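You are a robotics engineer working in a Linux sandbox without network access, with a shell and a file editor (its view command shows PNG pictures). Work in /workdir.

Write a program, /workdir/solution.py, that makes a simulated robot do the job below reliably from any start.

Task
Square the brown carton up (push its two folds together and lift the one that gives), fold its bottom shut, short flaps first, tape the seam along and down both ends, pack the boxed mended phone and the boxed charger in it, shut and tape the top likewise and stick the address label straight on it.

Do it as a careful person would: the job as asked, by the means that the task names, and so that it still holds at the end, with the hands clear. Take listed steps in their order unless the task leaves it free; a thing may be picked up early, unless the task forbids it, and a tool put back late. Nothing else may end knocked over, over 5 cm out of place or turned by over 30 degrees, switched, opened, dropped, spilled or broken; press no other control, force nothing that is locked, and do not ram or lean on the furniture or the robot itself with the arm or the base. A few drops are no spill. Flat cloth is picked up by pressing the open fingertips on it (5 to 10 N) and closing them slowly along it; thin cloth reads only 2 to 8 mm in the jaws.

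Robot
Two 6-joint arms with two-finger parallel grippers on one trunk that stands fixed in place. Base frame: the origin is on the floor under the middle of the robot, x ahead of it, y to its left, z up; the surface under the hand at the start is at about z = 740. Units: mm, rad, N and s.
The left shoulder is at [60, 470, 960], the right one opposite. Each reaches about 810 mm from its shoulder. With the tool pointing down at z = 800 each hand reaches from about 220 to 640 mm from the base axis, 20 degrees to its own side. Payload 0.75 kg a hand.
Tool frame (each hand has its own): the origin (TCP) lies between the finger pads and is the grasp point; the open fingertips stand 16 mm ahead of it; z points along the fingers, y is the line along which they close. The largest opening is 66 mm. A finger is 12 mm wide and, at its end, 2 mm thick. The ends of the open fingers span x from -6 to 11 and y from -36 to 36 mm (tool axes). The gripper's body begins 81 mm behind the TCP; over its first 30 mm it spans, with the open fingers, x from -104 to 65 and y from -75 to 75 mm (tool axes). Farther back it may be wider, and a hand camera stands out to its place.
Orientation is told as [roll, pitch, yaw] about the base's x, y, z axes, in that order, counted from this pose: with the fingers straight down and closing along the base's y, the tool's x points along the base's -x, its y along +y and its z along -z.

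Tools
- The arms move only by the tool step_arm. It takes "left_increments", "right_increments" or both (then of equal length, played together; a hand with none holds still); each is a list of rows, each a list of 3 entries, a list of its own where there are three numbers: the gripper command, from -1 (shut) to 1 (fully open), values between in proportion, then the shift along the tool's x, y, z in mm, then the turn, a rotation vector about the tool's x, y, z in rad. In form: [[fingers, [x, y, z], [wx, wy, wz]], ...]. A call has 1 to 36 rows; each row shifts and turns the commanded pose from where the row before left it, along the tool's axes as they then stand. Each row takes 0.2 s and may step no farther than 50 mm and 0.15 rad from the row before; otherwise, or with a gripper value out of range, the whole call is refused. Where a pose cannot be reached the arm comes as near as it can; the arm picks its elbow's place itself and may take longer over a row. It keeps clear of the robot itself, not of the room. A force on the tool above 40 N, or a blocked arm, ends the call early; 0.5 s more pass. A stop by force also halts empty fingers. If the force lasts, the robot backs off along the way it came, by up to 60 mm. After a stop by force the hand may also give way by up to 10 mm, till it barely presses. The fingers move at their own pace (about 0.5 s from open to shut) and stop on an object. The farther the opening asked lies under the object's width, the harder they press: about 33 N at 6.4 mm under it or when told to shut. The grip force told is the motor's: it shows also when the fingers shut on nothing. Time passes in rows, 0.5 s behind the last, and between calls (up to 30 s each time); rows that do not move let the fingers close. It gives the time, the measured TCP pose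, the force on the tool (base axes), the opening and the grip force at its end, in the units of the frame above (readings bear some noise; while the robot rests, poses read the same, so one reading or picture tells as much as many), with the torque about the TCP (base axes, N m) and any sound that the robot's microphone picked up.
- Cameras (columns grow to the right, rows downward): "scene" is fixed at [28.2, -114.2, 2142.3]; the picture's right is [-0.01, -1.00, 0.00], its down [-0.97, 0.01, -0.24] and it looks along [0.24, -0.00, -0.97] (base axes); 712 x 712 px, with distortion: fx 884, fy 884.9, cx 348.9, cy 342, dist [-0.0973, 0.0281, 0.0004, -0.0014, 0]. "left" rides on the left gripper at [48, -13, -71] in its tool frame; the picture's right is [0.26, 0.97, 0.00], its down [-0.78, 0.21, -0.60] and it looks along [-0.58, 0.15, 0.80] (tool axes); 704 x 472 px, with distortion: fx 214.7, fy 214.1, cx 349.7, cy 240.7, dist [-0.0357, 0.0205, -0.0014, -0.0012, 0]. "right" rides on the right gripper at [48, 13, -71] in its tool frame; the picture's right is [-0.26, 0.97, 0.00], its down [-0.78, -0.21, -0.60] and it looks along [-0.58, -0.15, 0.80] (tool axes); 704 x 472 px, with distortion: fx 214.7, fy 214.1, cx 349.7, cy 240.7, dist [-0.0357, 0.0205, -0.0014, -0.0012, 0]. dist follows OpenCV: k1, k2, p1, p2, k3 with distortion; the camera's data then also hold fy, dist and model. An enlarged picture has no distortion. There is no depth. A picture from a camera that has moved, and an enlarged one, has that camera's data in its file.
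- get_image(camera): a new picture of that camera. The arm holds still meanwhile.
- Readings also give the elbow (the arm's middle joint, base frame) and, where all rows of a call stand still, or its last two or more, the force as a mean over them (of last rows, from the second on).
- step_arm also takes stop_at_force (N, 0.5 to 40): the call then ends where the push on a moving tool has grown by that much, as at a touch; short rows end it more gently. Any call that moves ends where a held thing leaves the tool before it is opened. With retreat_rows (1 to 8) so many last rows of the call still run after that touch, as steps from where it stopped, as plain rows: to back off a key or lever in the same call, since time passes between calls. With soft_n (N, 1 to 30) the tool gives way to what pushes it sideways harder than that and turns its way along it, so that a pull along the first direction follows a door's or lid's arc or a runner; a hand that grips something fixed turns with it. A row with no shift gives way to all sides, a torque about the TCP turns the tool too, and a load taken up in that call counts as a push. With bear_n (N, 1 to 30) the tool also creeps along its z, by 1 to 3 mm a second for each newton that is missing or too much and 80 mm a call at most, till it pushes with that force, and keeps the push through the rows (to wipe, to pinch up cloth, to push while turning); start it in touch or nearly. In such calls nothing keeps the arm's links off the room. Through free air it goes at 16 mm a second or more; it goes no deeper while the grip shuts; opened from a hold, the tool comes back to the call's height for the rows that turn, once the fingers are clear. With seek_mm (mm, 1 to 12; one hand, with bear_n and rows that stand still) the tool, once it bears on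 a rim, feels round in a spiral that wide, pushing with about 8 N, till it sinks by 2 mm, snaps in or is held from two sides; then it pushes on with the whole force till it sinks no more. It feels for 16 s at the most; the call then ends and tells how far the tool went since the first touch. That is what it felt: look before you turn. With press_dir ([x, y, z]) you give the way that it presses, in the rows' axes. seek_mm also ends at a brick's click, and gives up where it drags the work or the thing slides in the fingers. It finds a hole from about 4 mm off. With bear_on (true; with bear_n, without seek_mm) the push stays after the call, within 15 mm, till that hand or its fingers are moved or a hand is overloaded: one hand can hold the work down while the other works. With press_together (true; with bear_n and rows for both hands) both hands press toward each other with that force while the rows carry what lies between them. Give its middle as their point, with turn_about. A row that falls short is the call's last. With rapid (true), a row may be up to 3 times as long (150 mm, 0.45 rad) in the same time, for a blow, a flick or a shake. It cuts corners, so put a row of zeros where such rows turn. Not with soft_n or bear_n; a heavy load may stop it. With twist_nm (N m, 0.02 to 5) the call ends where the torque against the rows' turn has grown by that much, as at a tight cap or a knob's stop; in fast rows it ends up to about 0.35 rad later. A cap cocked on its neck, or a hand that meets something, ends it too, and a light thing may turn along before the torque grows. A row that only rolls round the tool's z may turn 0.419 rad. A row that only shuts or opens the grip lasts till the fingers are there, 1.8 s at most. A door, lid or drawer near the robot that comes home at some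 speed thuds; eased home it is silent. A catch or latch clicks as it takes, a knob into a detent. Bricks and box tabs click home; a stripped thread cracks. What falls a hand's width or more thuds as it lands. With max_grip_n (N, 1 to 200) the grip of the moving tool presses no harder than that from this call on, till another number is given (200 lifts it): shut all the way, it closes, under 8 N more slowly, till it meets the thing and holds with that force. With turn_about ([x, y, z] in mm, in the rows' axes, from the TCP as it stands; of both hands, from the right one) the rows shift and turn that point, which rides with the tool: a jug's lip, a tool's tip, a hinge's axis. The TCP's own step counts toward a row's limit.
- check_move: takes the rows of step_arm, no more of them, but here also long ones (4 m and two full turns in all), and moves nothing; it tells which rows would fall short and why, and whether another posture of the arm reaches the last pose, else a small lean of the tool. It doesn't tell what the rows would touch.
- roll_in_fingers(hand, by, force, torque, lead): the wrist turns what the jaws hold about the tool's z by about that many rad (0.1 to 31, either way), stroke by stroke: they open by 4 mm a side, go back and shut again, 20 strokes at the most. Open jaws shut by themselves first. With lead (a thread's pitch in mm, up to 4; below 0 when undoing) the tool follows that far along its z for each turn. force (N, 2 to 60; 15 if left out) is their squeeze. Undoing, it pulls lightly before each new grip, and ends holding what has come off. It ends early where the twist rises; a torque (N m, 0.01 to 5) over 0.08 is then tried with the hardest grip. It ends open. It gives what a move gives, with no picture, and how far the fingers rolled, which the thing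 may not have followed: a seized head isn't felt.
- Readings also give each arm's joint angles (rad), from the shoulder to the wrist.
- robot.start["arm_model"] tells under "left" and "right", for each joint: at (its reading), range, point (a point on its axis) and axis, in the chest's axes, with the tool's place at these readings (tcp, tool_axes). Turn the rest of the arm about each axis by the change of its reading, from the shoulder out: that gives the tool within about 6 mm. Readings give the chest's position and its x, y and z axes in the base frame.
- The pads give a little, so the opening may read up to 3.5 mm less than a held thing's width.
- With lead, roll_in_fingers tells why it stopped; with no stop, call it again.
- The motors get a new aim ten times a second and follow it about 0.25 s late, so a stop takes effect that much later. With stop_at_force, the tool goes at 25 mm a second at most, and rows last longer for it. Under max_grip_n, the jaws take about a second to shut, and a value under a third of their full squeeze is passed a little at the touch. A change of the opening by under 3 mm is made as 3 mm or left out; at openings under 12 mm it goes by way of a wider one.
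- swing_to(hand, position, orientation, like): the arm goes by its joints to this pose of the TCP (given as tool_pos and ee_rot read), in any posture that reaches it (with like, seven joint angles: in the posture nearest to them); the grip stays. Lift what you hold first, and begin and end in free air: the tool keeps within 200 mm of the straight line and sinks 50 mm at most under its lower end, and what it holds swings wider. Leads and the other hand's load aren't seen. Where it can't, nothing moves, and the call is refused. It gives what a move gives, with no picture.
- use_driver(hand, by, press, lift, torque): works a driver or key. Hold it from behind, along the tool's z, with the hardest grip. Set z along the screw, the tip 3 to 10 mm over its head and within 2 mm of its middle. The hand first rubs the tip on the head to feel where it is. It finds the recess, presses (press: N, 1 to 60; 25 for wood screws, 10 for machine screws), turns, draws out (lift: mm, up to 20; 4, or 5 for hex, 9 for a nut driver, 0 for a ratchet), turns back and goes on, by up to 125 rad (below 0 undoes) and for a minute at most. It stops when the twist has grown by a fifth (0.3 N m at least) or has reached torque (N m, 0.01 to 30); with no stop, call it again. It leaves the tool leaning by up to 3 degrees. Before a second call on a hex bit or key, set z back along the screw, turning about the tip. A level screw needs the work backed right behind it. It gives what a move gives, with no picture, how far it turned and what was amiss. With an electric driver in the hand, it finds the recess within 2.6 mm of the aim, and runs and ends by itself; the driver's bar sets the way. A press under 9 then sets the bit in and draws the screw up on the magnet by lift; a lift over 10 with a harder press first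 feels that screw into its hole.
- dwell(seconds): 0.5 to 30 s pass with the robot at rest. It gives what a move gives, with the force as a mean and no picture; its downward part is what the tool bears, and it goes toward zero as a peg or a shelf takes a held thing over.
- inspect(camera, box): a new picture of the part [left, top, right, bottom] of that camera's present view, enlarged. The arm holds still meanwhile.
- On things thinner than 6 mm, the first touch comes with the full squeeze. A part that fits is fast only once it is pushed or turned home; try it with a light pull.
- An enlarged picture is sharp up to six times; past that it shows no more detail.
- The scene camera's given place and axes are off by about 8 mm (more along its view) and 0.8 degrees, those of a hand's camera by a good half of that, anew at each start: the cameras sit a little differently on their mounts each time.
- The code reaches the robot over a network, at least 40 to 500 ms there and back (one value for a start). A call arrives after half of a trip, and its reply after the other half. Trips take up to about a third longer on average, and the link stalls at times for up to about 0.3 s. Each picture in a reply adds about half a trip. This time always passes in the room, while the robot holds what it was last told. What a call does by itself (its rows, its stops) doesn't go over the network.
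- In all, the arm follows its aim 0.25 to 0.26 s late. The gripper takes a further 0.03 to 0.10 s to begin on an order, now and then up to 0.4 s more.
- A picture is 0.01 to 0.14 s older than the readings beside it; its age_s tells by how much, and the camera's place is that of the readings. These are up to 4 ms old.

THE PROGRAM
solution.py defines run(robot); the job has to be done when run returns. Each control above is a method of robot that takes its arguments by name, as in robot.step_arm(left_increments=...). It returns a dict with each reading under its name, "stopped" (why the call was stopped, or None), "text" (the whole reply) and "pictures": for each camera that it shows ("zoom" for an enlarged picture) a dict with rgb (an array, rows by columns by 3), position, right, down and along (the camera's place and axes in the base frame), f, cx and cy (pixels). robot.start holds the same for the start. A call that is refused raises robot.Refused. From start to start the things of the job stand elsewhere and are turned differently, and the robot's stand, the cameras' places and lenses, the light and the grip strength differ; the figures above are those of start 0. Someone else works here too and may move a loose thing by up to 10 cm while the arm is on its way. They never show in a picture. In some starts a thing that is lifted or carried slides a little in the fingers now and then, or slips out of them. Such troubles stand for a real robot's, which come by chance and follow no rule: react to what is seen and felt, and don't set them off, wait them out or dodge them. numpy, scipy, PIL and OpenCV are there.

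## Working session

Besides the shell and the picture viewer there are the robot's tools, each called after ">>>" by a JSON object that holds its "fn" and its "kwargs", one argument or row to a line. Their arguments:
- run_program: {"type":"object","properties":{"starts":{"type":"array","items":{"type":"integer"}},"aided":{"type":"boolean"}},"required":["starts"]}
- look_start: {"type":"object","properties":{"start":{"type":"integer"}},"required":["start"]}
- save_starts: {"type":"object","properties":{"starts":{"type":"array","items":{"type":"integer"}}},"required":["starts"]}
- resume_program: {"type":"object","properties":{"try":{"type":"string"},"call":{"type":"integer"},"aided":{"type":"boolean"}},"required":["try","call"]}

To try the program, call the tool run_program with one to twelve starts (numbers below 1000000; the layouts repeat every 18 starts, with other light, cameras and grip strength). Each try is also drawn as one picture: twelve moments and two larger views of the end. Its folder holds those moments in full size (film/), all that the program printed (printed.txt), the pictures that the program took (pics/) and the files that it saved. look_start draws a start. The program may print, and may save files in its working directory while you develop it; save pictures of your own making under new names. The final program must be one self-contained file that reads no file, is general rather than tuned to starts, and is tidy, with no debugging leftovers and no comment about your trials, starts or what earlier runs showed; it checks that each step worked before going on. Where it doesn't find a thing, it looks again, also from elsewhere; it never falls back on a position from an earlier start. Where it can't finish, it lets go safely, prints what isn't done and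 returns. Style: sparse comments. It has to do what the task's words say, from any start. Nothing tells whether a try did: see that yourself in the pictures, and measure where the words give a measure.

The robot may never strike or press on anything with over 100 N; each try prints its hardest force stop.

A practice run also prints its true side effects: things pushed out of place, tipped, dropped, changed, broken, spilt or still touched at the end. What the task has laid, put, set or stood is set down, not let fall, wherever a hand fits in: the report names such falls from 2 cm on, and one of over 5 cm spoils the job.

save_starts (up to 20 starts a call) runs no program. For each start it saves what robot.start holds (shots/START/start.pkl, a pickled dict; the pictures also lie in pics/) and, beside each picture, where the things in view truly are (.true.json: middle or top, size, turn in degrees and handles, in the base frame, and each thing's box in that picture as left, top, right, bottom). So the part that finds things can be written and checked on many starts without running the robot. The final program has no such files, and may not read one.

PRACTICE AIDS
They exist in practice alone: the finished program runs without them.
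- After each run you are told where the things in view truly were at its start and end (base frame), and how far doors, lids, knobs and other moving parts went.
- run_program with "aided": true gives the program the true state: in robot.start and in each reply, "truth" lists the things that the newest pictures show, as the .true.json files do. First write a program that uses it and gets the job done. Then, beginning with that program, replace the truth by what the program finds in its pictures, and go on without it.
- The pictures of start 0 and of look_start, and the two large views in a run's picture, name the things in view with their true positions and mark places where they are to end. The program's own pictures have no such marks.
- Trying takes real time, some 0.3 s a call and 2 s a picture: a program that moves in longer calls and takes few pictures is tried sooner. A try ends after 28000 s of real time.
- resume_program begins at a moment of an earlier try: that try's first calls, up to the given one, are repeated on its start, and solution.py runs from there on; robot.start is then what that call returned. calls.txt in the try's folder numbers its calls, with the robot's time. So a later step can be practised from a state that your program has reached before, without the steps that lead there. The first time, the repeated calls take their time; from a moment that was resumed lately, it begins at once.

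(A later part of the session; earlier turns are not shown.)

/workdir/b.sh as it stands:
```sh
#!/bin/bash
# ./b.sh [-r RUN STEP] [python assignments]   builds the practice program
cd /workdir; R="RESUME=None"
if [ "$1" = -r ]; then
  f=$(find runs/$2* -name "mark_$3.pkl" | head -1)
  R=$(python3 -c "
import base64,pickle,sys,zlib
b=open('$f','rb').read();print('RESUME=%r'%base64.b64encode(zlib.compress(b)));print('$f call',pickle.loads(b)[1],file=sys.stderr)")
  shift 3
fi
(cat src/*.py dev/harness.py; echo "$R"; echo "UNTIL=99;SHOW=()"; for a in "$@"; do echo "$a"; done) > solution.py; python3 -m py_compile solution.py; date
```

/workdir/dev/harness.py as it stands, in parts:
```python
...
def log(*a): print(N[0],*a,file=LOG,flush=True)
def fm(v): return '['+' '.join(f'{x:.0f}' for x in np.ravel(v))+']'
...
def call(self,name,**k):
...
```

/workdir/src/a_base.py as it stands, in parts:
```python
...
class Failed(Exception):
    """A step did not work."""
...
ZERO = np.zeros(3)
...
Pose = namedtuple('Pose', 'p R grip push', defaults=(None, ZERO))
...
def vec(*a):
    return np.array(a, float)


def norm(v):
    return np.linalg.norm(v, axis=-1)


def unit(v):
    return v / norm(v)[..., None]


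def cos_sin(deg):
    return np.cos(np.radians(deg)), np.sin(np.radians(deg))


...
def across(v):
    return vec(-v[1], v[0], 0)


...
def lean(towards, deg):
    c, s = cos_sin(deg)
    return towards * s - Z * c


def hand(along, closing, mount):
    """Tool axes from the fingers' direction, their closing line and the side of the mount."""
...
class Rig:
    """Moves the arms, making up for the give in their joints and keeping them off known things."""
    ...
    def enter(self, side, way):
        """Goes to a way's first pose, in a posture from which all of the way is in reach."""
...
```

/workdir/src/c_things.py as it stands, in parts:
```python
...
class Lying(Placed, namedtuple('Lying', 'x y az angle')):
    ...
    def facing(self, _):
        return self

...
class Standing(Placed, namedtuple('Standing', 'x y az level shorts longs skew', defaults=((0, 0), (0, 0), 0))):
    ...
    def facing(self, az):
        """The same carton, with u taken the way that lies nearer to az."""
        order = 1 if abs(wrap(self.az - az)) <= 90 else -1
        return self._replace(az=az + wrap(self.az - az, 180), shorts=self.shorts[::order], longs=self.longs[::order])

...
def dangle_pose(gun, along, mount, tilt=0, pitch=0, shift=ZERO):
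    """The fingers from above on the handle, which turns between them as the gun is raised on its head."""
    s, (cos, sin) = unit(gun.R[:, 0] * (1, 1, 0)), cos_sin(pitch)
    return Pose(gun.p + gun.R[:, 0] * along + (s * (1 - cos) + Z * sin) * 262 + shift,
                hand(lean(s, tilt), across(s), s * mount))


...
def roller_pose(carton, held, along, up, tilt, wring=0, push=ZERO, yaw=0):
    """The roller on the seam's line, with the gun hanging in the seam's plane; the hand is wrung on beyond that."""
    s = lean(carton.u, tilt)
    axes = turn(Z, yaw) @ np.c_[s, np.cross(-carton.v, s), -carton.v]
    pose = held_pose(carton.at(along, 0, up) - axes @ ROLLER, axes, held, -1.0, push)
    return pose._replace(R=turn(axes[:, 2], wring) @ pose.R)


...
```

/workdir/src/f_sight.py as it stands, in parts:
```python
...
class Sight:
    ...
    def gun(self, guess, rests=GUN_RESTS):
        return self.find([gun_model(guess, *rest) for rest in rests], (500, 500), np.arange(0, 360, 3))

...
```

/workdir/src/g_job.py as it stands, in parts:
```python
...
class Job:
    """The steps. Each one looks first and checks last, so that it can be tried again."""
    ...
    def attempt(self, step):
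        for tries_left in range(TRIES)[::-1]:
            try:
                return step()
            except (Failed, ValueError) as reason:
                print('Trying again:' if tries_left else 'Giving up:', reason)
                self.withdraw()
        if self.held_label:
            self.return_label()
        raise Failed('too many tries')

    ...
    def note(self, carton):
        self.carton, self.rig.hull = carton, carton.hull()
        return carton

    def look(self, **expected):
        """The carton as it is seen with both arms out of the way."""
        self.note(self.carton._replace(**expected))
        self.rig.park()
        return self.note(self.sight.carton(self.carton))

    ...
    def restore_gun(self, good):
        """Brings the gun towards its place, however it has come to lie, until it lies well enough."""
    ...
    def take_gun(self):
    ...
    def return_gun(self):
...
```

```bash
cd /workdir && cat runs/107_start101/log.txt | cut -c1-200; ls runs/107_start101/film
```

```text
357 ==== STEP 8 put the tape gun back
359 step 2 t727 l[223 570 1138] e[0 0 -0] F[-0 -1 -4] Ty-0.05 g65.9  
362 step 2 t730 r[235 -565 1146] e[-0 -1 0] F[-2 1 -2] Ty0.11 g0.0  
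366 SEE gun [485 -385 786] -30 n0 t1 sc0.62 true[395 -518 769] 11 tilt0 9.5s
367 step 1 t742 r[235 -564 1144] e[-0 0 -2] F[-0 -2 2] Ty0.12 g55.7  
368 step 22 t747 r[518 -329 1070] e[-0 -1 -0] F[-0 -1 1] Ty-0.01 g55.7  
370 step 8 t751 r[393 -333 846] e[-1 -2 0] F[0 -0 2] Ty-0.09 g55.7  
372 SEE confirm gun[46] 0.0s
373 step 6 t754 r[393 -333 766] e[-1 -2 -0] F[0 1 2] Ty0.06 g55.7  
374 step 1 t755 r[392 -333 765] e[-1 -1 -1] F[-1 -0 7] Ty-0.06 g33.6  
375 step 25 t761 r[379 -352 784] e[-4 -2 -3] F[2 1 1] Ty0.17 g33.6  
376 step 1 t762 r[380 -352 784] e[-3 -2 -2] F[0 0 1] Ty-0.12 g55.7  
377 step 4 t764 r[336 -377 846] e[-1 0 -0] F[4 0 -4] Ty-0.08 g55.7  
378 step 3 t765 r[406 -423 922] e[0 0 2] F[1 -2 -3] Ty-0.09 g55.7  
380 step 11 t769 r[234 -563 1146] e[-1 1 0] F[1 0 -3] Ty-0.11 g55.7  
384 SEE gun [460 -417 766] -36 n-1 t0 sc0.54 true[452 -423 767] -36 tilt176 11.1s
385 step 27 t788 r[390 -347 840] e[-0 -1 0] F[1 1 2] Ty0.14 g55.7  
387 SEE confirm gun[70] 0.0s
388 step 6 t791 r[388 -347 758] e[-2 -1 -1] F[0 1 1] Ty0.14 g55.7  
389 step 1 t793 r[389 -347 758] e[-2 -1 -2] F[-3 0 3] Ty-0.19 g21.8  
390 step 36 t802 r[443 -408 1059] e[-0 -1 -3] F[-5 -1 -7] Ty-0.18 g21.8  
391 step 36 t809 r[363 -545 987] e[7 -4 19] F[4 1 20] Ty-0.50 g27.2  
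392 step 22 t812 r[303 -565 905] e[-53 -25 -63] F[-1 2 5] Ty-0.39 g65.3  stopped in row 12 (right hand): the force on the tool passed its limit at 46 N (the readings are from after the stop); the comm
392 FAILED stopped in row 12 (right hand): the force on the tool passed its limit at 46 N (the readings are from after the stop); the commanded pose is now the measured one check:333<play:361<play:250
393 step 1 t813 r[303 -564 905] e[-0 1 0] F[-1 -1 0] Ty-0.23 g65.9  
395 step 8 t816 r[302 -565 987] e[-0 -0 2] F[0 0 -3] Ty-0.11 g65.9  
396 step 8 t819 r[236 -565 1146] e[1 -1 1] F[2 0 -3] Ty-0.10 g65.9  
400 SEE gun [272 -534 790] -60 n0 t-1 sc0.47 true[264 -540 789] -59 tilt90 11.5s
401 step 1 t834 r[234 -564 1143] e[-1 -0 -2] F[0 -0 0] Ty0.10 g0.0  
402 step 16 t838 r[287 -566 938] e[-1 -1 -1] F[-0 -1 3] Ty0.14 g0.0  
404 SEE confirm gun[50] 0.0s
405 step 28 t846 r[367 -563 936] e[0 1 2] F[0 -0 -4] Ty-0.19 g0.0  
406 step 16 t850 r[235 -564 1147] e[-0 -1 2] F[2 1 -3] Ty-0.10 g0.0  
410 SEE gun [358 -532 766] -94 n-1 t0 sc0.59 true[351 -538 767] -95 tilt174 10.8s
411 step 1 t864 r[234 -564 1144] e[-1 0 -1] F[-0 -0 -1] Ty-0.04 g55.7  
412 step 19 t868 r[381 -437 840] e[-1 -1 0] F[2 0 2] Ty0.14 g55.7  
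414 SEE confirm gun[57] 0.0s
415 step 6 t871 r[377 -436 758] e[-5 -0 -1] F[-1 1 3] Ty0.16 g55.7  
416 step 1 t873 r[379 -436 757] e[-3 -0 -2] F[3 1 7] Ty0.19 g22.1  
417 step 36 t881 r[457 -473 1060] e[0 -1 -3] F[-6 -0 -8] Ty-0.30 g21.8  
418 step 36 t889 r[319 -553 937] e[12 -4 19] F[3 7 24] Ty-0.96 g51.2  
419 step 16 t891 r[302 -568 903] e[-4 -19 -15] F[-1 -2 6] Ty-0.81 g65.9  stopped in row 6 (right hand): the force on the tool passed its limit at 56 N (the readings are from after the stop); the comma
419 FAILED stopped in row 6 (right hand): the force on the tool passed its limit at 56 N (the readings are from after the stop); the commanded pose is now the measured one check:333<play:361<play:2507
420 step 1 t892 r[300 -566 903] e[-2 2 1] F[-1 -1 -0] Ty-0.44 g65.9  
422 step 8 t895 r[302 -567 983] e[0 0 1] F[0 0 -3] Ty-0.14 g65.9  
423 step 8 t898 r[234 -563 1146] e[-1 1 1] F[2 -0 -3] Ty-0.09 g65.9  
00_0s.png
01_49s.png
02_82s.png
03_128s.png
04_165s.png
05_235s.png
06_308s.png
07_447s.png
08_573s.png
09_770s.png
10_820s.png
11_899s.png
```

View /workdir/runs/107_start101/film.png

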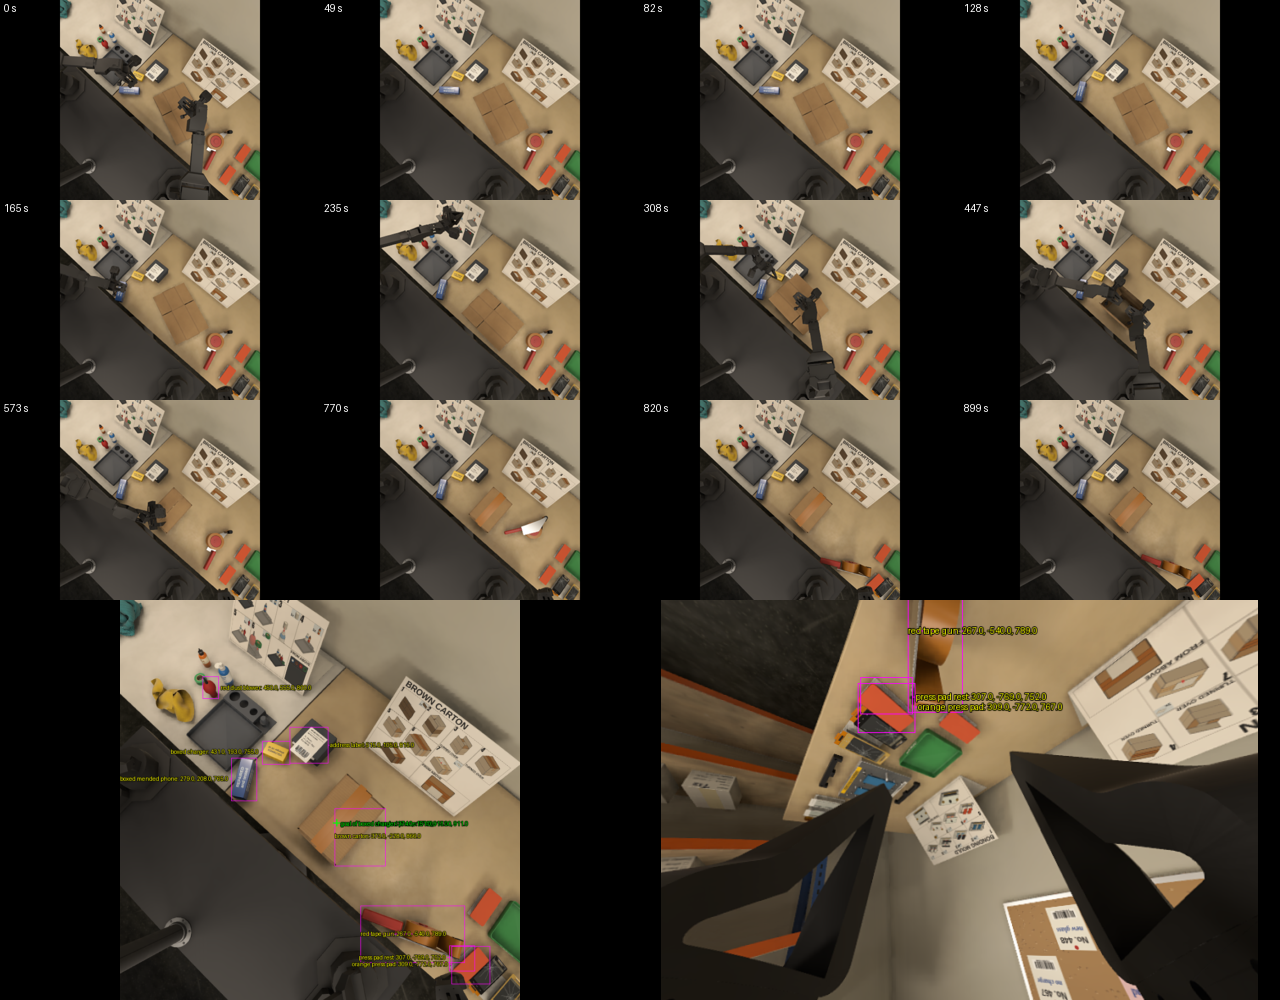

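```bash
cd /workdir && cat > dev/hang.py <<'E'
_go=Rig.go
def lead_gun(self,way,width,force,_orig=Job.lead_gun):
    rig=self.rig
    def go(side,*w,**o):
        if len(w)<8: return _go(rig,side,*w,**o)
        for k,p in enumerate(w):
            _go(rig,side,p,**o)
            if k in (0,1,3,4,5,6): continue
            rig.call('get_image',camera='right');t=NOW.get('red tape gun')
            if t:
                c,h=vec(*t['centre']),vec(*t['handles'][0]);s=self.gun_home.R[:,0];d=c-h;a=self.right
                log('HANG',k,'centre',fm(c),'lean fwd',round(np.degrees(np.arctan2(d@s,-d[2]))),'side',round(np.degrees(np.arctan2(d@across(s),-d[2]))),'dist',round(norm(c-a.p)),'tilt',round(np.degrees(np.arctan2(a.R[:,2]@s,-a.R[2,2]))))
    rig.go=go
    try: _orig(self,way,width,force)
    finally: del rig.go
Job.lead_gun=lead_gun
E
./b.sh -r 106 8 'UNTIL=9' 'SYNC=380' 'TRIES=1' "$(cat dev/hang.py)"
```

```text
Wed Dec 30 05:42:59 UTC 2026runs/106_start101/mark_8.pkl call 322
```

>>> {"fn": "resume_program", "kwargs": {
  "try": "107_start101",
  "call": 381,
  "aided": true
}}

```text
start 101: the program ran to its end; ended at 837 s after 43 calls; force stops 1, the hardest at 62 N; side effects: gp pad rest0 was pushed out of place; picture: runs/108_start101/film.png
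truly, at the start (base frame, mm): boxed mended phone middle [310.0, 161.0, 765.0], turned -51.0 degrees; brown carton inside top [419.0, -124.0, 818.0], turned -113.0 degrees; boxed charger middle [431.0, 193.0, 755.0], turned 106.0 degrees; address label middle [515.0, 105.0, 815.0], turned -90.0 degrees; brown carton back wall middle [402.0, -279.0, 751.0], turned to 178.0 degrees (shut 90.0, open 0.0); brown carton back bottom flap middle [320.0, -245.0, 751.0], turned to 0.0 degrees (shut 90.0, open 0.0); brown carton back top flap middle [484.0, -314.0, 751.0], turned to 0.0 degrees (shut 90.0, open 0.0); brown carton left wall middle [474.0, -109.0, 748.0], turned to 2.0 degrees (shut 90.0, open 0.0); brown carton front bottom flap middle [378.0, -107.0, 742.0], turned to 0.0 degrees (shut 90.0, open 0.0); brown carton left bottom flap middle [395.0, -76.0, 748.0], turned to 0.0 degrees (shut 90.0, open 0.0); brown carton front top flap middle [542.0, -175.0, 742.0], turned to 0.0 degrees (shut 90.0, open 0.0); label feeder middle [541.0, 105.0, 777.0], turned -90.0 degrees; brown carton left top flap middle [552.0, -141.0, 748.0], turned to 0.0 degrees (shut 90.0, open 0.0); grey caddy middle [391.0, 390.0, 764.0], turned -90.0 degrees; red tape gun middle [394.0, -521.0, 769.0], turned 10.0 degrees; leaflet middle [769.0, -235.0, 873.0], turned -90.0 degrees
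truly, at the end (base frame, mm): brown carton middle [373.0, -228.0, 866.0], turned -1.0 degrees; boxed mended phone middle [279.0, 208.0, 765.0], turned 30.0 degrees; brown carton inside top [374.0, -151.0, 911.0], turned -1.0 degrees; boxed charger middle [431.0, 193.0, 755.0], turned 106.0 degrees; address label middle [515.0, 105.0, 815.0], turned -90.0 degrees; red tape gun middle [262.0, -539.0, 789.0], turned -63.0 degrees; red dust blower middle [450.0, 555.0, 800.0], turned -90.0 degrees; orange press pad middle [308.0, -768.0, 767.0], turned -105.0 degrees; press pad rest middle [306.0, -764.0, 752.0], turned -105.0 degrees
truly, parts that move: brown carton back wall turns from 90 (shut) to 0 (open) degrees: 178 at the start, 92.5 to 178 on the way, 92.5 at the end; brown carton back bottom flap turns from 90 (shut) to 0 (open) degrees: 0 at the start, 0 to 90.4 on the way, 90.4 at the end; brown carton back top flap turns from 90 (shut) to 0 (open) degrees: 0 at the start, 0 to 0 on the way, 0 at the end; brown carton left wall turns from 90 (shut) to 0 (open) degrees: 2 at the start, 2 to 87.5 on the way, 87.5 at the end; brown carton front bottom flap turns from 90 (shut) to 0 (open) degrees: 0 at the start, 0 to 90.3 on the way, 90.3 at the end; brown carton left bottom flap turns from 90 (shut) to 0 (open) degrees: 0 at the start, 0 to 94.1 on the way, 94.1 at the end; brown carton front top flap turns from 90 (shut) to 0 (open) degrees: 0 at the start, 0 to 0.6 on the way, 0.6 at the end; brown carton left top flap turns from 90 (shut) to 0 (open) degrees: 0 at the start, 0 to 1.2 on the way, 1.2 at the end
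  @418 step 8 Giving up: stopped in row 4 (right hand): the force on the tool passed its limit at 62 N (the readings are from after the stop); the commanded pose is now the measured one
NOT DONE from 8 put the tape gun back
calls 423 cpu 11
```

```bash
cd /workdir && cat runs/108_start101/log.txt | cut -c1-150
```

```text
380 ==== STEP 8 put the tape gun back
382 step 2 t772 l[224 570 1139] e[1 -1 1] F[-3 -1 -3] Ty0.13 g65.9  
385 step 2 t775 r[235 -565 1147] e[-0 -1 1] F[-1 2 -3] Ty0.11 g55.7  
389 SEE gun [460 -417 766] -36 n-1 t0 sc0.55 true[395 -518 769] 11 tilt0 10.8s
390 step 1 t788 r[235 -564 1144] e[-0 0 -2] F[1 0 0] Ty-0.03 g55.7  
391 step 27 t794 r[390 -348 840] e[-0 -2 -0] F[1 1 2] Ty0.12 g55.7  
393 SEE confirm gun[70] 0.0s
394 step 6 t798 r[388 -347 758] e[-2 -1 -2] F[1 1 2] Ty0.11 g55.7  
395 step 1 t800 r[388 -348 757] e[-3 -2 -3] F[-1 -0 4] Ty-0.01 g21.8  
396 step 9 t802 r[390 -347 858] e[-0 -0 -2] F[1 0 -7] Ty-0.07 g21.8  
397 step 9 t805 r[390 -347 958] e[-0 -1 -2] F[1 0 -6] Ty-0.07 g22.1  
398 step 9 t807 r[391 -347 1057] e[0 -1 -2] F[1 0 -7] Ty-0.06 g21.8  
399 HANG 2 centre [397 -382 951] lean fwd -3 side -12 dist 112 tilt -1
400 step 4 t809 r[414 -374 1058] e[-0 -0 -2] F[-5 -1 -7] Ty-0.18 g21.8  
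401 step 4 t810 r[437 -401 1059] e[0 -1 -2] F[-6 -1 -7] Ty-0.21 g21.8  
402 step 4 t812 r[461 -428 1059] e[1 -1 -3] F[-6 -0 -8] Ty-0.29 g21.8  
403 step 4 t814 r[484 -454 1060] e[-1 0 -3] F[-6 -1 -8] Ty-0.31 g21.8  
404 step 4 t815 r[508 -483 1062] e[0 -1 -3] F[-8 1 -9] Ty-0.31 g21.8  
405 HANG 7 centre [467 -489 955] lean fwd -11 side 7 dist 115 tilt 0
406 step 4 t817 r[532 -510 1063] e[1 -1 -3] F[-8 0 -8] Ty-0.28 g21.8  
407 HANG 8 centre [492 -503 956] lean fwd -7 side 11 dist 115 tilt -1
408 step 3 t818 r[532 -509 1050] e[1 -0 -6] F[9 -0 -2] Ty0.12 g21.8  
409 HANG 9 centre [518 -498 939] lean fwd 6 side 11 dist 112 tilt 13
410 step 6 t820 r[475 -520 1020] e[-0 -0 -5] F[7 -1 -2] Ty0.16 g21.8  
411 HANG 10 centre [461 -508 910] lean fwd 7 side 11 dist 112 tilt 13
412 step 8 t823 r[395 -535 1002] e[1 -1 6] F[5 -0 6] Ty-0.27 g21.8  
413 HANG 11 centre [369 -528 892] lean fwd 0 side 9 dist 113 tilt 7
414 step 6 t825 r[344 -548 971] e[7 -4 17] F[3 2 19] Ty-0.65 g35.2  
415 HANG 12 centre [326 -574 868] lean fwd -1 side -10 dist 108 tilt 3
416 step 6 t828 r[302 -556 916] e[10 -4 16] F[3 5 18] Ty-1.11 g62.7  
417 HANG 13 centre [305 -602 835] lean fwd 7 side -26 dist 93 tilt 4
418 step 6 t830 r[301 -566 904] e[10 -15 4] F[-1 0 3] Ty-0.69 g65.3  stopped in row 4 (right hand): the force on the tool passed its limit at 62 N (th
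418 FAILED stopped in row 4 (right hand): the force on the tool passed its limit at 62 N (the readings are from after the stop); the commanded pose is
419 step 1 t831 r[301 -566 904] e[0 1 0] F[0 -1 -1] Ty-0.26 g65.9  
421 step 8 t834 r[301 -566 985] e[-0 0 1] F[1 -0 -4] Ty-0.13 g65.9  
422 step 8 t836 r[235 -564 1146] e[0 -1 0] F[1 -1 -3] Ty-0.09 g65.9  
```

```bash
cd /workdir && python3 - <<'E'
import sys
sys.path.insert(0,'dev'); from sub import sub
sub('''def dangle_pose(gun, along, mount, tilt=0, pitch=0, shift=ZERO):
    """The fingers from above on the handle, which turns between them as the gun is raised on its head."""
    s, (cos, sin) = unit(gun.R[:, 0] * (1, 1, 0)), cos_sin(pitch)
    return Pose(gun.p + gun.R[:, 0] * along + (s * (1 - cos) + Z * sin) * 262 + shift,
                hand(lean(s, tilt), across(s), s * mount))
''','''def dangle_pose(gun, along, mount, tilt=0, shift=ZERO):
    """The fingers from above on the handle, which turns between them as the gun is raised on its head."""
    s = unit(gun.R[:, 0] * (1, 1, 0))
    return Pose(gun.p + gun.R[:, 0] * along + shift, hand(lean(s, tilt), across(s), s * mount))


# The grip's advance, height and tilt: the head is swung forward, lands and is trailed, or the gun would jam upright.
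LAYING = [(290, 290, 0), (290, 285, 24), (290, 246, 24), (205, 221, 24), (160, 209, 24), (115, 186, 22),
          (75, 151, 16), (42, 106, 8), (18, 61, 0), (6, 35, 0), (0, 0, 0)]
''')
sub('''dangle_pose(gun, 55, mount, tilt * (1 - t), 0, (Z * 300''','''dangle_pose(gun, 55, mount, tilt * (1 - t), (Z * 300''')
sub('''    down = [dangle_pose(home, 37, mount * np.sign(gun.R[2, 2]), tilt, pitch,
                        home.R[:, 0] * (pitch / 4 - short * (pitch > 12)) + Z * rise)
            for pitch, tilt, rise in ((90, 0, 35), (90, 14, 25), (78, 14, 0), (60, 6, 0), (45, 0, 0),
                                      (30, 0, 0), (15, 0, 0), (10, 0, 0), (0, 0, 0))]
''','''    down = [dangle_pose(home, 37, mount * np.sign(gun.R[2, 2]), tilt, home.R[:, 0] * (ahead - short * (ahead > 10)) + Z * rise)
            for ahead, rise, tilt in LAYING]
''')
sub('dangle_pose(gun, 45, mount, tilt, 0, Z * 10)','dangle_pose(gun, 45, mount, tilt, Z * 10)')
E
grep -n dangle_pose src/*.py | cut -c1-140; ./b.sh -r 106 8 'UNTIL=9' 'SYNC=380' 'TRIES=1' "$(cat dev/hang.py)"
```

```text
src/c_things.py:271:def dangle_pose(gun, along, mount, tilt=0, shift=ZERO):
src/c_things.py:284:    out = (dangle_pose(gun, 55, mount).p - SHOULDER['right']) * (1, 1, 0)
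src/c_things.py:286:    up = [dangle_pose(gun, 55, mount, tilt * (1 - t), (Z * 300 + inwards * t) * t) for t in np.linspace(0, 1, 4)]
src/c_things.py:288:    down = [dangle_pose(home, 37, mount * np.sign(gun.R[2, 2]), tilt, home.R[:, 0] * (ahead - short * (ahead > 10)) + Z 
src/c_things.py:297:    pose, pivot = dangle_pose(gun, 45, mount, tilt, Z * 10), vec(*(gun.p + side * 27)[:2], TABLE)
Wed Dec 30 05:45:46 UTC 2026runs/106_start101/mark_8.pkl call 322
```

>>> {"fn": "resume_program", "kwargs": {
  "try": "107_start101",
  "call": 381,
  "aided": true
}}

```text
start 101: the program ran to its end; ended at 852 s after 54 calls; force stops 0; side effects: none; picture: runs/109_start101/film.png
truly, at the start (base frame, mm): boxed mended phone middle [310.0, 161.0, 765.0], turned -51.0 degrees; brown carton inside top [419.0, -124.0, 818.0], turned -113.0 degrees; boxed charger middle [431.0, 193.0, 755.0], turned 106.0 degrees; address label middle [515.0, 105.0, 815.0], turned -90.0 degrees; brown carton back wall middle [402.0, -279.0, 751.0], turned to 178.0 degrees (shut 90.0, open 0.0); brown carton back bottom flap middle [320.0, -245.0, 751.0], turned to 0.0 degrees (shut 90.0, open 0.0); brown carton back top flap middle [484.0, -314.0, 751.0], turned to 0.0 degrees (shut 90.0, open 0.0); brown carton left wall middle [474.0, -109.0, 748.0], turned to 2.0 degrees (shut 90.0, open 0.0); brown carton front bottom flap middle [378.0, -107.0, 742.0], turned to 0.0 degrees (shut 90.0, open 0.0); brown carton left bottom flap middle [395.0, -76.0, 748.0], turned to 0.0 degrees (shut 90.0, open 0.0); brown carton front top flap middle [542.0, -175.0, 742.0], turned to 0.0 degrees (shut 90.0, open 0.0); label feeder middle [541.0, 105.0, 777.0], turned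 -90.0 degrees; brown carton left top flap middle [552.0, -141.0, 748.0], turned to 0.0 degrees (shut 90.0, open 0.0); grey caddy middle [391.0, 390.0, 764.0], turned -90.0 degrees; red tape gun middle [394.0, -521.0, 769.0], turned 10.0 degrees; leaflet middle [769.0, -235.0, 873.0], turned -90.0 degrees
truly, at the end (base frame, mm): brown carton middle [373.0, -228.0, 866.0], turned -1.0 degrees; boxed mended phone middle [279.0, 208.0, 765.0], turned 30.0 degrees; brown carton inside top [374.0, -151.0, 911.0], turned -1.0 degrees; boxed charger middle [431.0, 193.0, 755.0], turned 106.0 degrees; address label middle [515.0, 105.0, 815.0], turned -90.0 degrees; orange press pad middle [315.0, -704.0, 767.0], turned -90.0 degrees; red tape gun middle [375.0, -522.0, 769.0], turned 11.0 degrees; red dust blower middle [450.0, 555.0, 800.0], turned -90.0 degrees; press pad rest middle [315.0, -704.0, 752.0], turned -90.0 degrees
truly, parts that move: brown carton back wall turns from 90 (shut) to 0 (open) degrees: 178 at the start, 92.5 to 178 on the way, 92.5 at the end; brown carton back bottom flap turns from 90 (shut) to 0 (open) degrees: 0 at the start, 0 to 90.4 on the way, 90.4 at the end; brown carton back top flap turns from 90 (shut) to 0 (open) degrees: 0 at the start, 0 to 0 on the way, 0 at the end; brown carton left wall turns from 90 (shut) to 0 (open) degrees: 2 at the start, 2 to 87.5 on the way, 87.5 at the end; brown carton front bottom flap turns from 90 (shut) to 0 (open) degrees: 0 at the start, 0 to 90.3 on the way, 90.3 at the end; brown carton left bottom flap turns from 90 (shut) to 0 (open) degrees: 0 at the start, 0 to 94.1 on the way, 94.1 at the end; brown carton front top flap turns from 90 (shut) to 0 (open) degrees: 0 at the start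, 0 to 0.6 on the way, 0.6 at the end; brown carton left top flap turns from 90 (shut) to 0 (open) degrees: 0 at the start, 0 to 1.2 on the way, 1.2 at the end
calls 434 cpu 22
```

```bash
cd /workdir && cat runs/109_start101/log.txt | cut -c1-150 | tail -n +19
```

```text
405 HANG 7 centre [478 -484 946] lean fwd -7 side 9 dist 116 tilt -1
406 step 4 t817 r[538 -510 1056] e[1 -2 -3] F[-8 0 -8] Ty-0.24 g21.8  
407 HANG 8 centre [505 -502 946] lean fwd -3 side 10 dist 115 tilt -1
408 step 4 t819 r[536 -509 1048] e[-0 -1 -6] F[8 -1 -2] Ty0.26 g21.8  
409 HANG 9 centre [550 -493 938] lean fwd 21 side 11 dist 112 tilt 23
410 step 4 t820 r[535 -511 1010] e[-2 -3 -5] F[0 -0 -1] Ty0.30 g21.8  
411 HANG 10 centre [549 -495 900] lean fwd 21 side 11 dist 112 tilt 23
412 step 8 t823 r[454 -524 990] e[1 -0 -0] F[6 -1 -0] Ty-0.01 g21.8  
413 HANG 11 centre [479 -506 883] lean fwd 28 side 11 dist 111 tilt 24
414 step 4 t825 r[410 -532 978] e[1 -1 0] F[6 -1 -1] Ty-0.14 g21.8  
415 HANG 12 centre [446 -512 876] lean fwd 35 side 11 dist 110 tilt 24
416 step 5 t827 r[365 -540 955] e[0 -1 0] F[6 -1 -0] Ty-0.02 g21.8  
417 HANG 13 centre [415 -516 863] lean fwd 45 side 15 dist 108 tilt 22
418 step 5 t829 r[327 -548 922] e[2 -2 2] F[5 -0 -1] Ty-0.03 g21.8  
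419 HANG 14 centre [391 -522 843] lean fwd 56 side 17 dist 105 tilt 16
420 step 5 t831 r[292 -554 874] e[-0 -1 -1] F[1 -0 2] Ty-0.06 g22.1  
421 HANG 15 centre [368 -524 816] lean fwd 71 side 29 dist 100 tilt 8
422 step 5 t832 r[269 -556 830] e[-0 0 -0] F[1 0 1] Ty-0.07 g21.8  
423 HANG 16 centre [349 -525 789] lean fwd 81 side 52 dist 95 tilt 0
424 step 4 t834 r[296 -552 804] e[-1 -1 0] F[-4 2 1] Ty0.01 g21.8  
425 HANG 17 centre [380 -521 774] lean fwd 88 side 77 dist 94 tilt 0
426 step 3 t836 r[293 -554 774] e[2 -1 5] F[-1 -1 25] Ty0.30 g22.1  
427 HANG 18 centre [376 -521 773] lean fwd 96 side 118 dist 90 tilt 1
428 step 1 t837 r[288 -553 769] e[-3 -0 -0] F[2 -1 3] Ty0.17 g56.0  
429 step 3 t838 r[291 -555 850] e[0 -2 1] F[0 -0 -4] Ty-0.14 g56.0  
430 step 9 t841 r[235 -566 1148] e[1 -2 2] F[1 -1 -2] Ty-0.09 g56.0  
434 SEE gun [383 -516 769] 12 n1 t0 sc0.67 true[375 -522 769] 11 tilt0 10.0s
434 DONE S(378,-148,-0) z916 s[90 90] l[90 90] k2.4
```

```bash
cd /workdir && python3 - <<'E'
import sys
sys.path.insert(0,'dev'); from sub import sub
sub('(6, 35, 0), (0, 0, 0)]','(6, 35, 0), (0, 5, 0)]')
E
ls -d runs/09[89]* runs/10[0-5]* | wc -l; for f in runs/09[89]*/printed.txt runs/10[0-5]*/printed.txt; do grep -H "again\|Giving" $f | sed 's/runs\///; s/\/printed.txt//; s/stopped in row [0-9]*//; s/; the commanded.*//; s/Trying again://' | cut -c1-130; done
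```

```text
38
098_start20:  @138 step 2   (right hand): the force on the tool passed its limit at 40 N (the readings are from after the stop)
098_start27:  @571 step 17  no tape was laid on the end wall
098_start30:  @56 step 1  the phone was not gripped
098_start30:  @605 step 17   (right hand): the held thing left the tool
098_start31:  @103 step 1  the charger is not where it was put
098_start33:  @233 step 6  a long flap did not fold
098_start33:  @600 step 17   (right hand): the held thing left the tool
098_start33:  @661 step 19  the right arm cannot reach [ 801. -530.  859.]
098_start33:  @664 step 19  the right arm cannot reach [ 798. -530.  859.]
098_start33:  @667 step 19  the right arm cannot reach [ 798. -530.  859.]
098_start33:  @670 step 19  the right arm cannot reach [ 798. -530.  859.]
098_start33:  @673 step 19  the right arm cannot reach [ 798. -530.  859.]
098_start33:  @676 step 19 Giving up: the right arm cannot reach [ 798. -530.  859.]
098_start34:  @55 step 1  the phone may have been moved
098_start34:  @348 step 7   (right hand): the held thing left the tool
099_start33:  @677 step 19   (right hand): the force on the tool passed its limit at 40 N (the readings are from after the stop)
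099_start33:  @708 step 19  the right arm cannot reach [ 967. -602.  944.]
099_start33:  @711 step 19  the right arm cannot reach [ 967. -603.  944.]
099_start33:  @714 step 19  the right arm cannot reach [ 967. -602.  944.]
099_start33:  @717 step 19  the right arm cannot reach [ 967. -603.  944.]
099_start33:  @720 step 19 Giving up: the right arm cannot reach [ 967. -602.  944.]
100_start33:  @600 step 17   (right hand): the held thing left the tool
101_start34:  @346 step 7  stopped (right hand): the held thing left the tool
103_start36:  @55 step 1   (left hand): the force on the tool passed its limit at 40 N (the readings are from after the stop)
103_start39:  @365 step 12  the charger was not gripped
103_start42:  @90 step 1  the charger is not where it was put
103_start42:  @103 step 1   (left hand): the held thing left the tool
103_start42:  @154 step 1  the charger was not found
103_start42:  @187 step 1   (left hand): the held thing left the tool
103_start42:  @198 step 1  the charger may have been moved
103_start42:  @218 step 1 Giving up:  (left hand): the force on the tool passed its limit at 46 N (the readings are from after the
103_start43:  @58 step 1   (left hand): the held thing left the tool
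103_start44:  @448 step 13  the phone had to be fetched nearer first
103_start44:  @465 step 13  the phone had to be fetched nearer first
103_start44:  @482 step 13  the phone had to be fetched nearer first
103_start44:  @499 step 13  the phone had to be fetched nearer first
104_start47:  @56 step 1  the phone was not gripped
104_start48:  @394 step 12  no free way for the left arm
104_start48:  @412 step 12  no free way for the left arm
104_start48:  @428 step 12  no free way for the left arm
104_start53:  @59 step 1   (left hand): the held thing left the tool
104_start53:  @598 step 17  no tape was laid on the end wall
105_start101: the phone is not where it was put
105_start101:  (left hand): the held thing left the tool
105_start101:  (right hand): the held thing left the tool
105_start101:  (right hand): the force on the tool passed its limit at 54 N (the readings are from after the stop)
105_start101:  (right hand): the force on the tool passed its limit at 50 N (the readings are from after the stop)
105_start101:  (right hand): the held thing left the tool
105_start101:  (right hand): the force on the tool passed its limit at 48 N (the readings are from after the stop)
105_start101: the gun was not found
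105_start101:Giving up: the gun was not found
```

```bash
cd /workdir && for r in 098_start30 098_start33 098_start34 100_start33 101_start34; do echo "== $r"; n=$(grep -n "FAILED.*right hand.*left the tool" runs/$r/log.txt | head -1 | cut -d: -f1); head -$n runs/$r/log.txt | grep "SEE held_gun" | tail -5 | cut -c1-120; head -$n runs/$r/log.txt | tail -7 | cut -c1-130; grep "SEE gun" runs/$r/log.txt | tail -n +2 | cut -c1-120; done
```

```text
== 098_start30
531 SEE held_gun [-2 0 -1 0 -1 0] sc0.62 true[-5 4 -2 -0 0 -0] roller err[-6 -1 1] 0.4s
537 SEE held_gun [-3 0 -1 -0 -1 -1] sc0.59 true[-3 2 -2 -0 1 -0] roller err[-2 -5 -0] 0.4s
539 SEE held_gun [-5 -0 -1 0 -1 0] sc0.57 true[-5 1 -2 -0 0 -0] roller err[-2 -3 -0] 0.4s
554 SEE held_gun [-9 0 -2 -0 1 -1] sc0.55 true[-9 2 -3 -0 2 -1] roller err[-3 -3 -1] 0.4s
588 SEE held_gun [-8 -0 -3 -0 0 -0] sc0.65 true[-11 -0 -6 -0 1 -0] roller err[-3 -0 1] 0.4s
600 step 4 t1236 r[151 -154 1034] e[-2 3 1] F[0 -0 -11] Ty0.24 g24.2  
601 step 2 t1237 r[150 -154 1053] e[-2 3 1] F[1 -0 -10] Ty0.27 g24.2 snap 
602 step 4 t1238 r[264 -181 1110] e[-1 4 0] F[-5 -2 -4] Ty0.17 g24.2  
603 step 4 t1240 r[351 -278 1136] e[-3 3 -1] F[-4 1 -4] Ty0.16 g24.2  
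604 step 3 t1241 r[384 -385 1136] e[-1 1 -4] F[-5 1 -4] Ty0.12 g24.2  
605 step 3 t1243 r[458 -461 1120] e[56 -74 -22] F[-1 0 1] Ty0.01 g0.0 thud stopped in row 3 (right hand): the held thing left the 
605 FAILED stopped in row 3 (right hand): the held thing left the tool; the commanded pose is now the measured one check:332<play:
357 SEE gun [435 -572 769] 10 n1 t0 sc0.71 true[442 -570 769] 10 tilt0 0.1s
515 SEE gun [435 -572 769] 10 n1 t0 sc0.70 true[442 -570 769] 10 tilt0 0.1s
665 SEE gun [477 -562 766] -165 n-1 t0 sc0.39 true[483 -559 767] -165 tilt176 4.7s
681 SEE gun [418 -577 769] 11 n1 t0 sc0.74 true[425 -575 769] 11 tilt0 3.4s
== 098_start33
529 SEE held_gun [-0 0 -0 0 1 0] sc0.65 true[-1 2 0 -0 3 -0] roller err[-5 -3 -0] 0.4s
534 SEE held_gun [-2 -0 -1 -0 0 0] sc0.61 true[-1 -0 0 0 2 0] roller err[-1 -6 -1] 0.4s
536 SEE held_gun [-1 0 -1 -0 1 0] sc0.61 true[0 1 0 -0 2 -0] roller err[-2 -6 -1] 0.4s
550 SEE held_gun [-3 0 -1 0 2 -1] sc0.63 true[-4 1 -1 -0 3 -1] roller err[-2 -6 1] 0.4s
583 SEE held_gun [-2 -0 -2 -0 1 0] sc0.66 true[-4 -0 -4 -0 2 -0] roller err[-4 0 -1] 0.4s
595 step 4 t1399 r[161 -156 1014] e[-2 2 3] F[-0 1 -10] Ty0.25 g23.7  
596 step 4 t1400 r[158 -155 1050] e[-2 2 4] F[2 0 -10] Ty0.23 g23.5  
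597 step 4 t1402 r[272 -170 1101] e[-3 3 -1] F[-4 -2 -3] Ty0.21 g23.5  
598 step 4 t1404 r[374 -250 1130] e[-2 2 0] F[-4 0 -4] Ty0.17 g23.5  
599 step 3 t1405 r[424 -347 1132] e[-4 1 -1] F[-5 2 -5] Ty0.15 g23.1  
600 step 3 t1408 r[514 -411 1113] e[70 -62 -23] F[-2 1 -0] Ty-0.01 g0.0 thud stopped in row 3 (right hand): the held thing left th
600 FAILED stopped in row 3 (right hand): the held thing left the tool; the commanded pose is now the measured one check:332<play:
357 SEE gun [485 -519 769] 9 n1 t0 sc0.64 true[489 -518 769] 10 tilt0 0.1s
513 SEE gun [485 -519 769] 9 n1 t0 sc0.64 true[489 -518 769] 10 tilt0 0.1s
661 SEE gun [698 -499 790] 164 n0 t-1 sc0.36 true[703 -498 789] 163 tilt90 7.8s
664 SEE gun [695 -498 790] 163 n0 t-1 sc0.41 true[703 -498 789] 163 tilt90 7.4s
667 SEE gun [695 -498 790] 163 n0 t-1 sc0.42 true[703 -498 789] 163 tilt90 7.1s
670 SEE gun [695 -498 790] 163 n0 t-1 sc0.42 true[703 -498 789] 163 tilt90 7.4s
673 SEE gun [695 -498 790] 163 n0 t-1 sc0.41 true[703 -498 789] 163 tilt90 7.4s
676 SEE gun [695 -498 790] 163 n0 t-1 sc0.41 true[703 -498 789] 163 tilt90 7.4s
== 098_start34
277 SEE held_gun [-6 0 -0 -0 -0 1] sc0.60 true[-6 -1 -5 0 1 0] roller err[-0 2 0] 0.3s
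279 SEE held_gun [-5 0 0 -0 -0 1] sc0.60 true[-5 -1 -5 0 0 0] roller err[-0 5 -0] 0.4s
293 SEE held_gun [-8 0 0 0 0 -0] sc0.60 true[-8 -1 -5 -0 1 -1] roller err[-0 3 0] 0.4s
327 SEE held_gun [-8 -0 -1 0 -1 1] sc0.61 true[-8 -1 -3 -0 -1 0] roller err[-2 2 -2] 0.4s
346 SEE held_gun [-9 -1 0 0 -1 5] sc0.69 true[-8 -3 -5 -0 -1 4] roller err[2 4 -1] 0.4s
342 step 4 t667 r[338 -248 1160] e[0 -1 0] F[-4 0 -6] Ty0.17 g23.0  
343 step 2 t668 r[370 -308 1156] e[1 0 1] F[-5 0 -6] Ty0.10 g22.5  
344 step 2 t669 r[369 -309 1116] e[-0 -1 1] F[0 1 -2] Ty0.17 g22.4  
346 SEE held_gun [-9 -1 0 0 -1 5] sc0.69 true[-8 -3 -5 -0 -1 4] roller err[2 4 -1] 0.4s
347 step 4 t672 r[352 -326 1081] e[-5 0 -2] F[0 2 -2] Ty0.24 g22.3  
348 step 4 t674 r[334 -348 1037] e[19 -33 -30] F[-0 0 -1] Ty-0.02 g0.0 thud stopped in row 4 (right hand): the held thing left the
348 FAILED stopped in row 4 (right hand): the held thing left the tool; the commanded pose is now the measured one check:332<play:
362 SEE gun [688 -425 769] 170 n1 t0 sc0.62 true[384 -339 1042] -15 tilt89 7.6s
372 SEE gun [371 -425 769] 170 n1 t0 sc0.62 true[369 -426 769] 171 tilt0 8.4s
388 SEE gun [330 -430 769] 7 n1 t0 sc0.69 true[328 -433 769] 8 tilt0 9.5s
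573 SEE gun [331 -430 769] 7 n1 t0 sc0.68 true[328 -433 769] 8 tilt0 0.1s
733 SEE gun [342 -418 769] 9 n1 t0 sc0.67 true[340 -421 769] 9 tilt0 0.1s
== 100_start33
529 SEE held_gun [-1 0 -1 0 1 0] sc0.64 true[-1 2 -1 -0 2 -0] roller err[-5 -3 -0] 0.5s
534 SEE held_gun [-0 0 -1 -0 0 0] sc0.62 true[-0 1 0 -0 2 -0] roller err[-3 -8 1] 0.4s
536 SEE held_gun [-1 0 -1 -0 -0 0] sc0.58 true[-1 1 -0 -0 2 -1] roller err[-3 -7 1] 0.4s
550 SEE held_gun [-4 0 -2 -0 1 -1] sc0.63 true[-4 0 -1 -0 2 -1] roller err[-1 -4 0] 0.5s
583 SEE held_gun [-3 -0 -2 -0 2 0] sc0.66 true[-5 -0 -4 -0 2 -1] roller err[-4 1 -1] 0.4s
595 step 2 t1399 r[119 -158 1018] e[-2 -0 -1] F[4 4 -8] Ty0.28 g23.1  
596 step 4 t1401 r[176 -189 1048] e[-1 4 1] F[1 1 -9] Ty0.24 g23.1  
597 step 3 t1402 r[203 -233 1043] e[-3 3 1] F[0 1 -8] Ty0.24 g22.9  
598 step 4 t1404 r[315 -266 1043] e[-4 2 -2] F[-4 1 -3] Ty0.31 g22.9  
599 step 4 t1406 r[408 -349 1011] e[-5 2 -4] F[-3 2 -4] Ty0.25 g22.9  
600 step 4 t1408 r[463 -469 956] e[49 -125 -57] F[-1 1 0] Ty-0.03 g0.0  stopped in row 4 (right hand): the held thing left the too
600 FAILED stopped in row 4 (right hand): the held thing left the tool; the commanded pose is now the measured one check:332<play:
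661 SEE gun [551 -444 769] -38 n1 t0 sc0.63 true[554 -442 769] -37 tilt0 10.7s
677 SEE gun [473 -524 769] 8 n1 t0 sc0.65 true[476 -524 769] 9 tilt0 9.2s
== 101_start34
270 SEE held_gun [-4 0 1 0 -0 1] sc0.65 true[-4 -1 -4 0 1 0] roller err[-0 3 0] 0.4s
277 SEE held_gun [-4 0 1 -0 -0 0] sc0.61 true[-4 -1 -5 0 0 0] roller err[1 4 -0] 0.4s
279 SEE held_gun [-4 0 1 -0 -0 1] sc0.60 true[-4 -1 -5 0 0 0] roller err[1 4 -0] 0.4s
294 SEE held_gun [-8 0 0 -0 -0 -0] sc0.60 true[-9 -1 -4 -0 1 -0] roller err[1 2 1] 0.4s
328 SEE held_gun [-7 -0 -1 0 -0 1] sc0.61 true[-8 -1 -3 -0 -1 0] roller err[-2 2 -1] 0.4s
341 step 4 t665 r[197 -151 1113] e[-0 2 -0] F[-4 -3 -5] Ty0.33 g23.0  
342 step 4 t666 r[282 -216 1092] e[-1 1 -0] F[-6 -1 -5] Ty0.31 g23.0  
343 step 4 t668 r[319 -333 1054] e[-1 -0 -1] F[-4 1 -4] Ty0.29 g23.0  
344 step 1 t668 r[316 -366 1045] e[-1 1 -2] F[-3 2 -5] Ty0.26 g23.0  
345 step 3 t670 r[313 -368 958] e[-3 -1 3] F[2 -1 2] Ty0.00 g16.0  
346 swing_to stopped (right hand): the held thing left the tool; the commanded pose is now the measured one None
346 FAILED stopped (right hand): the held thing left the tool; the commanded pose is now the measured one check:332<swing:325<trav
360 SEE gun [324 -341 786] -31 n0 t1 sc0.44 true[323 -344 786] -30 tilt90 11.0s
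369 SEE gun [412 -474 786] -38 n0 t1 sc0.40 true[408 -476 786] -39 tilt90 11.6s
383 SEE gun [428 -447 769] -29 n1 t0 sc0.64 true[425 -450 769] -29 tilt0 12.1s
398 SEE gun [335 -431 769] 5 n1 t0 sc0.68 true[333 -434 769] 5 tilt0 10.5s
```

```bash
cd /workdir && cat > dev/drops.py <<'E'
_steps=Job.steps;DROP=[None];RND=np.random.default_rng(int(time.time()))
_play2=Rig.play
def play2(self,paths,**o):
    if DROP[0] is None or 'right' not in paths: return _play2(self,paths,**o)
    n=len(paths['right'])
    if n<DROP[0]: DROP[0]-=n;return _play2(self,paths,**o)
    _play2(self,{'right':paths['right'][:DROP[0]]},**o);DROP[0]=None
    z=[0,0,0];self.call('step_arm',right_increments=[[0.3,z,z]]*5+[[-1,z,z]]*4);log('DROPPED at',fm(self.arm['right'].p))
    raise Failed('drop')
Rig.play=play2
def steps(self):
    def make():
        done=[]
        def drop():
            if not done:
                c=self.look().facing(0);self.note(c);self.restore_gun(self.planner.liftable);self.take_gun()
                self.rig.enter('right',[roller_pose(c,self.held_gun,-150,60,55)]);done.append(1)
                DROP[0]=int(RND.integers(3,22));self.return_gun();DROP[0]=None
            self.restore_gun(self.at_home)
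        return drop
    return _steps(self)[:9]+[('drop',make()) for _ in range(DROPS)]
Job.steps=steps
E
./b.sh 'DROPS=5' "$(cat dev/drops.py)"
```

```text
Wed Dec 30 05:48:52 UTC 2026
```

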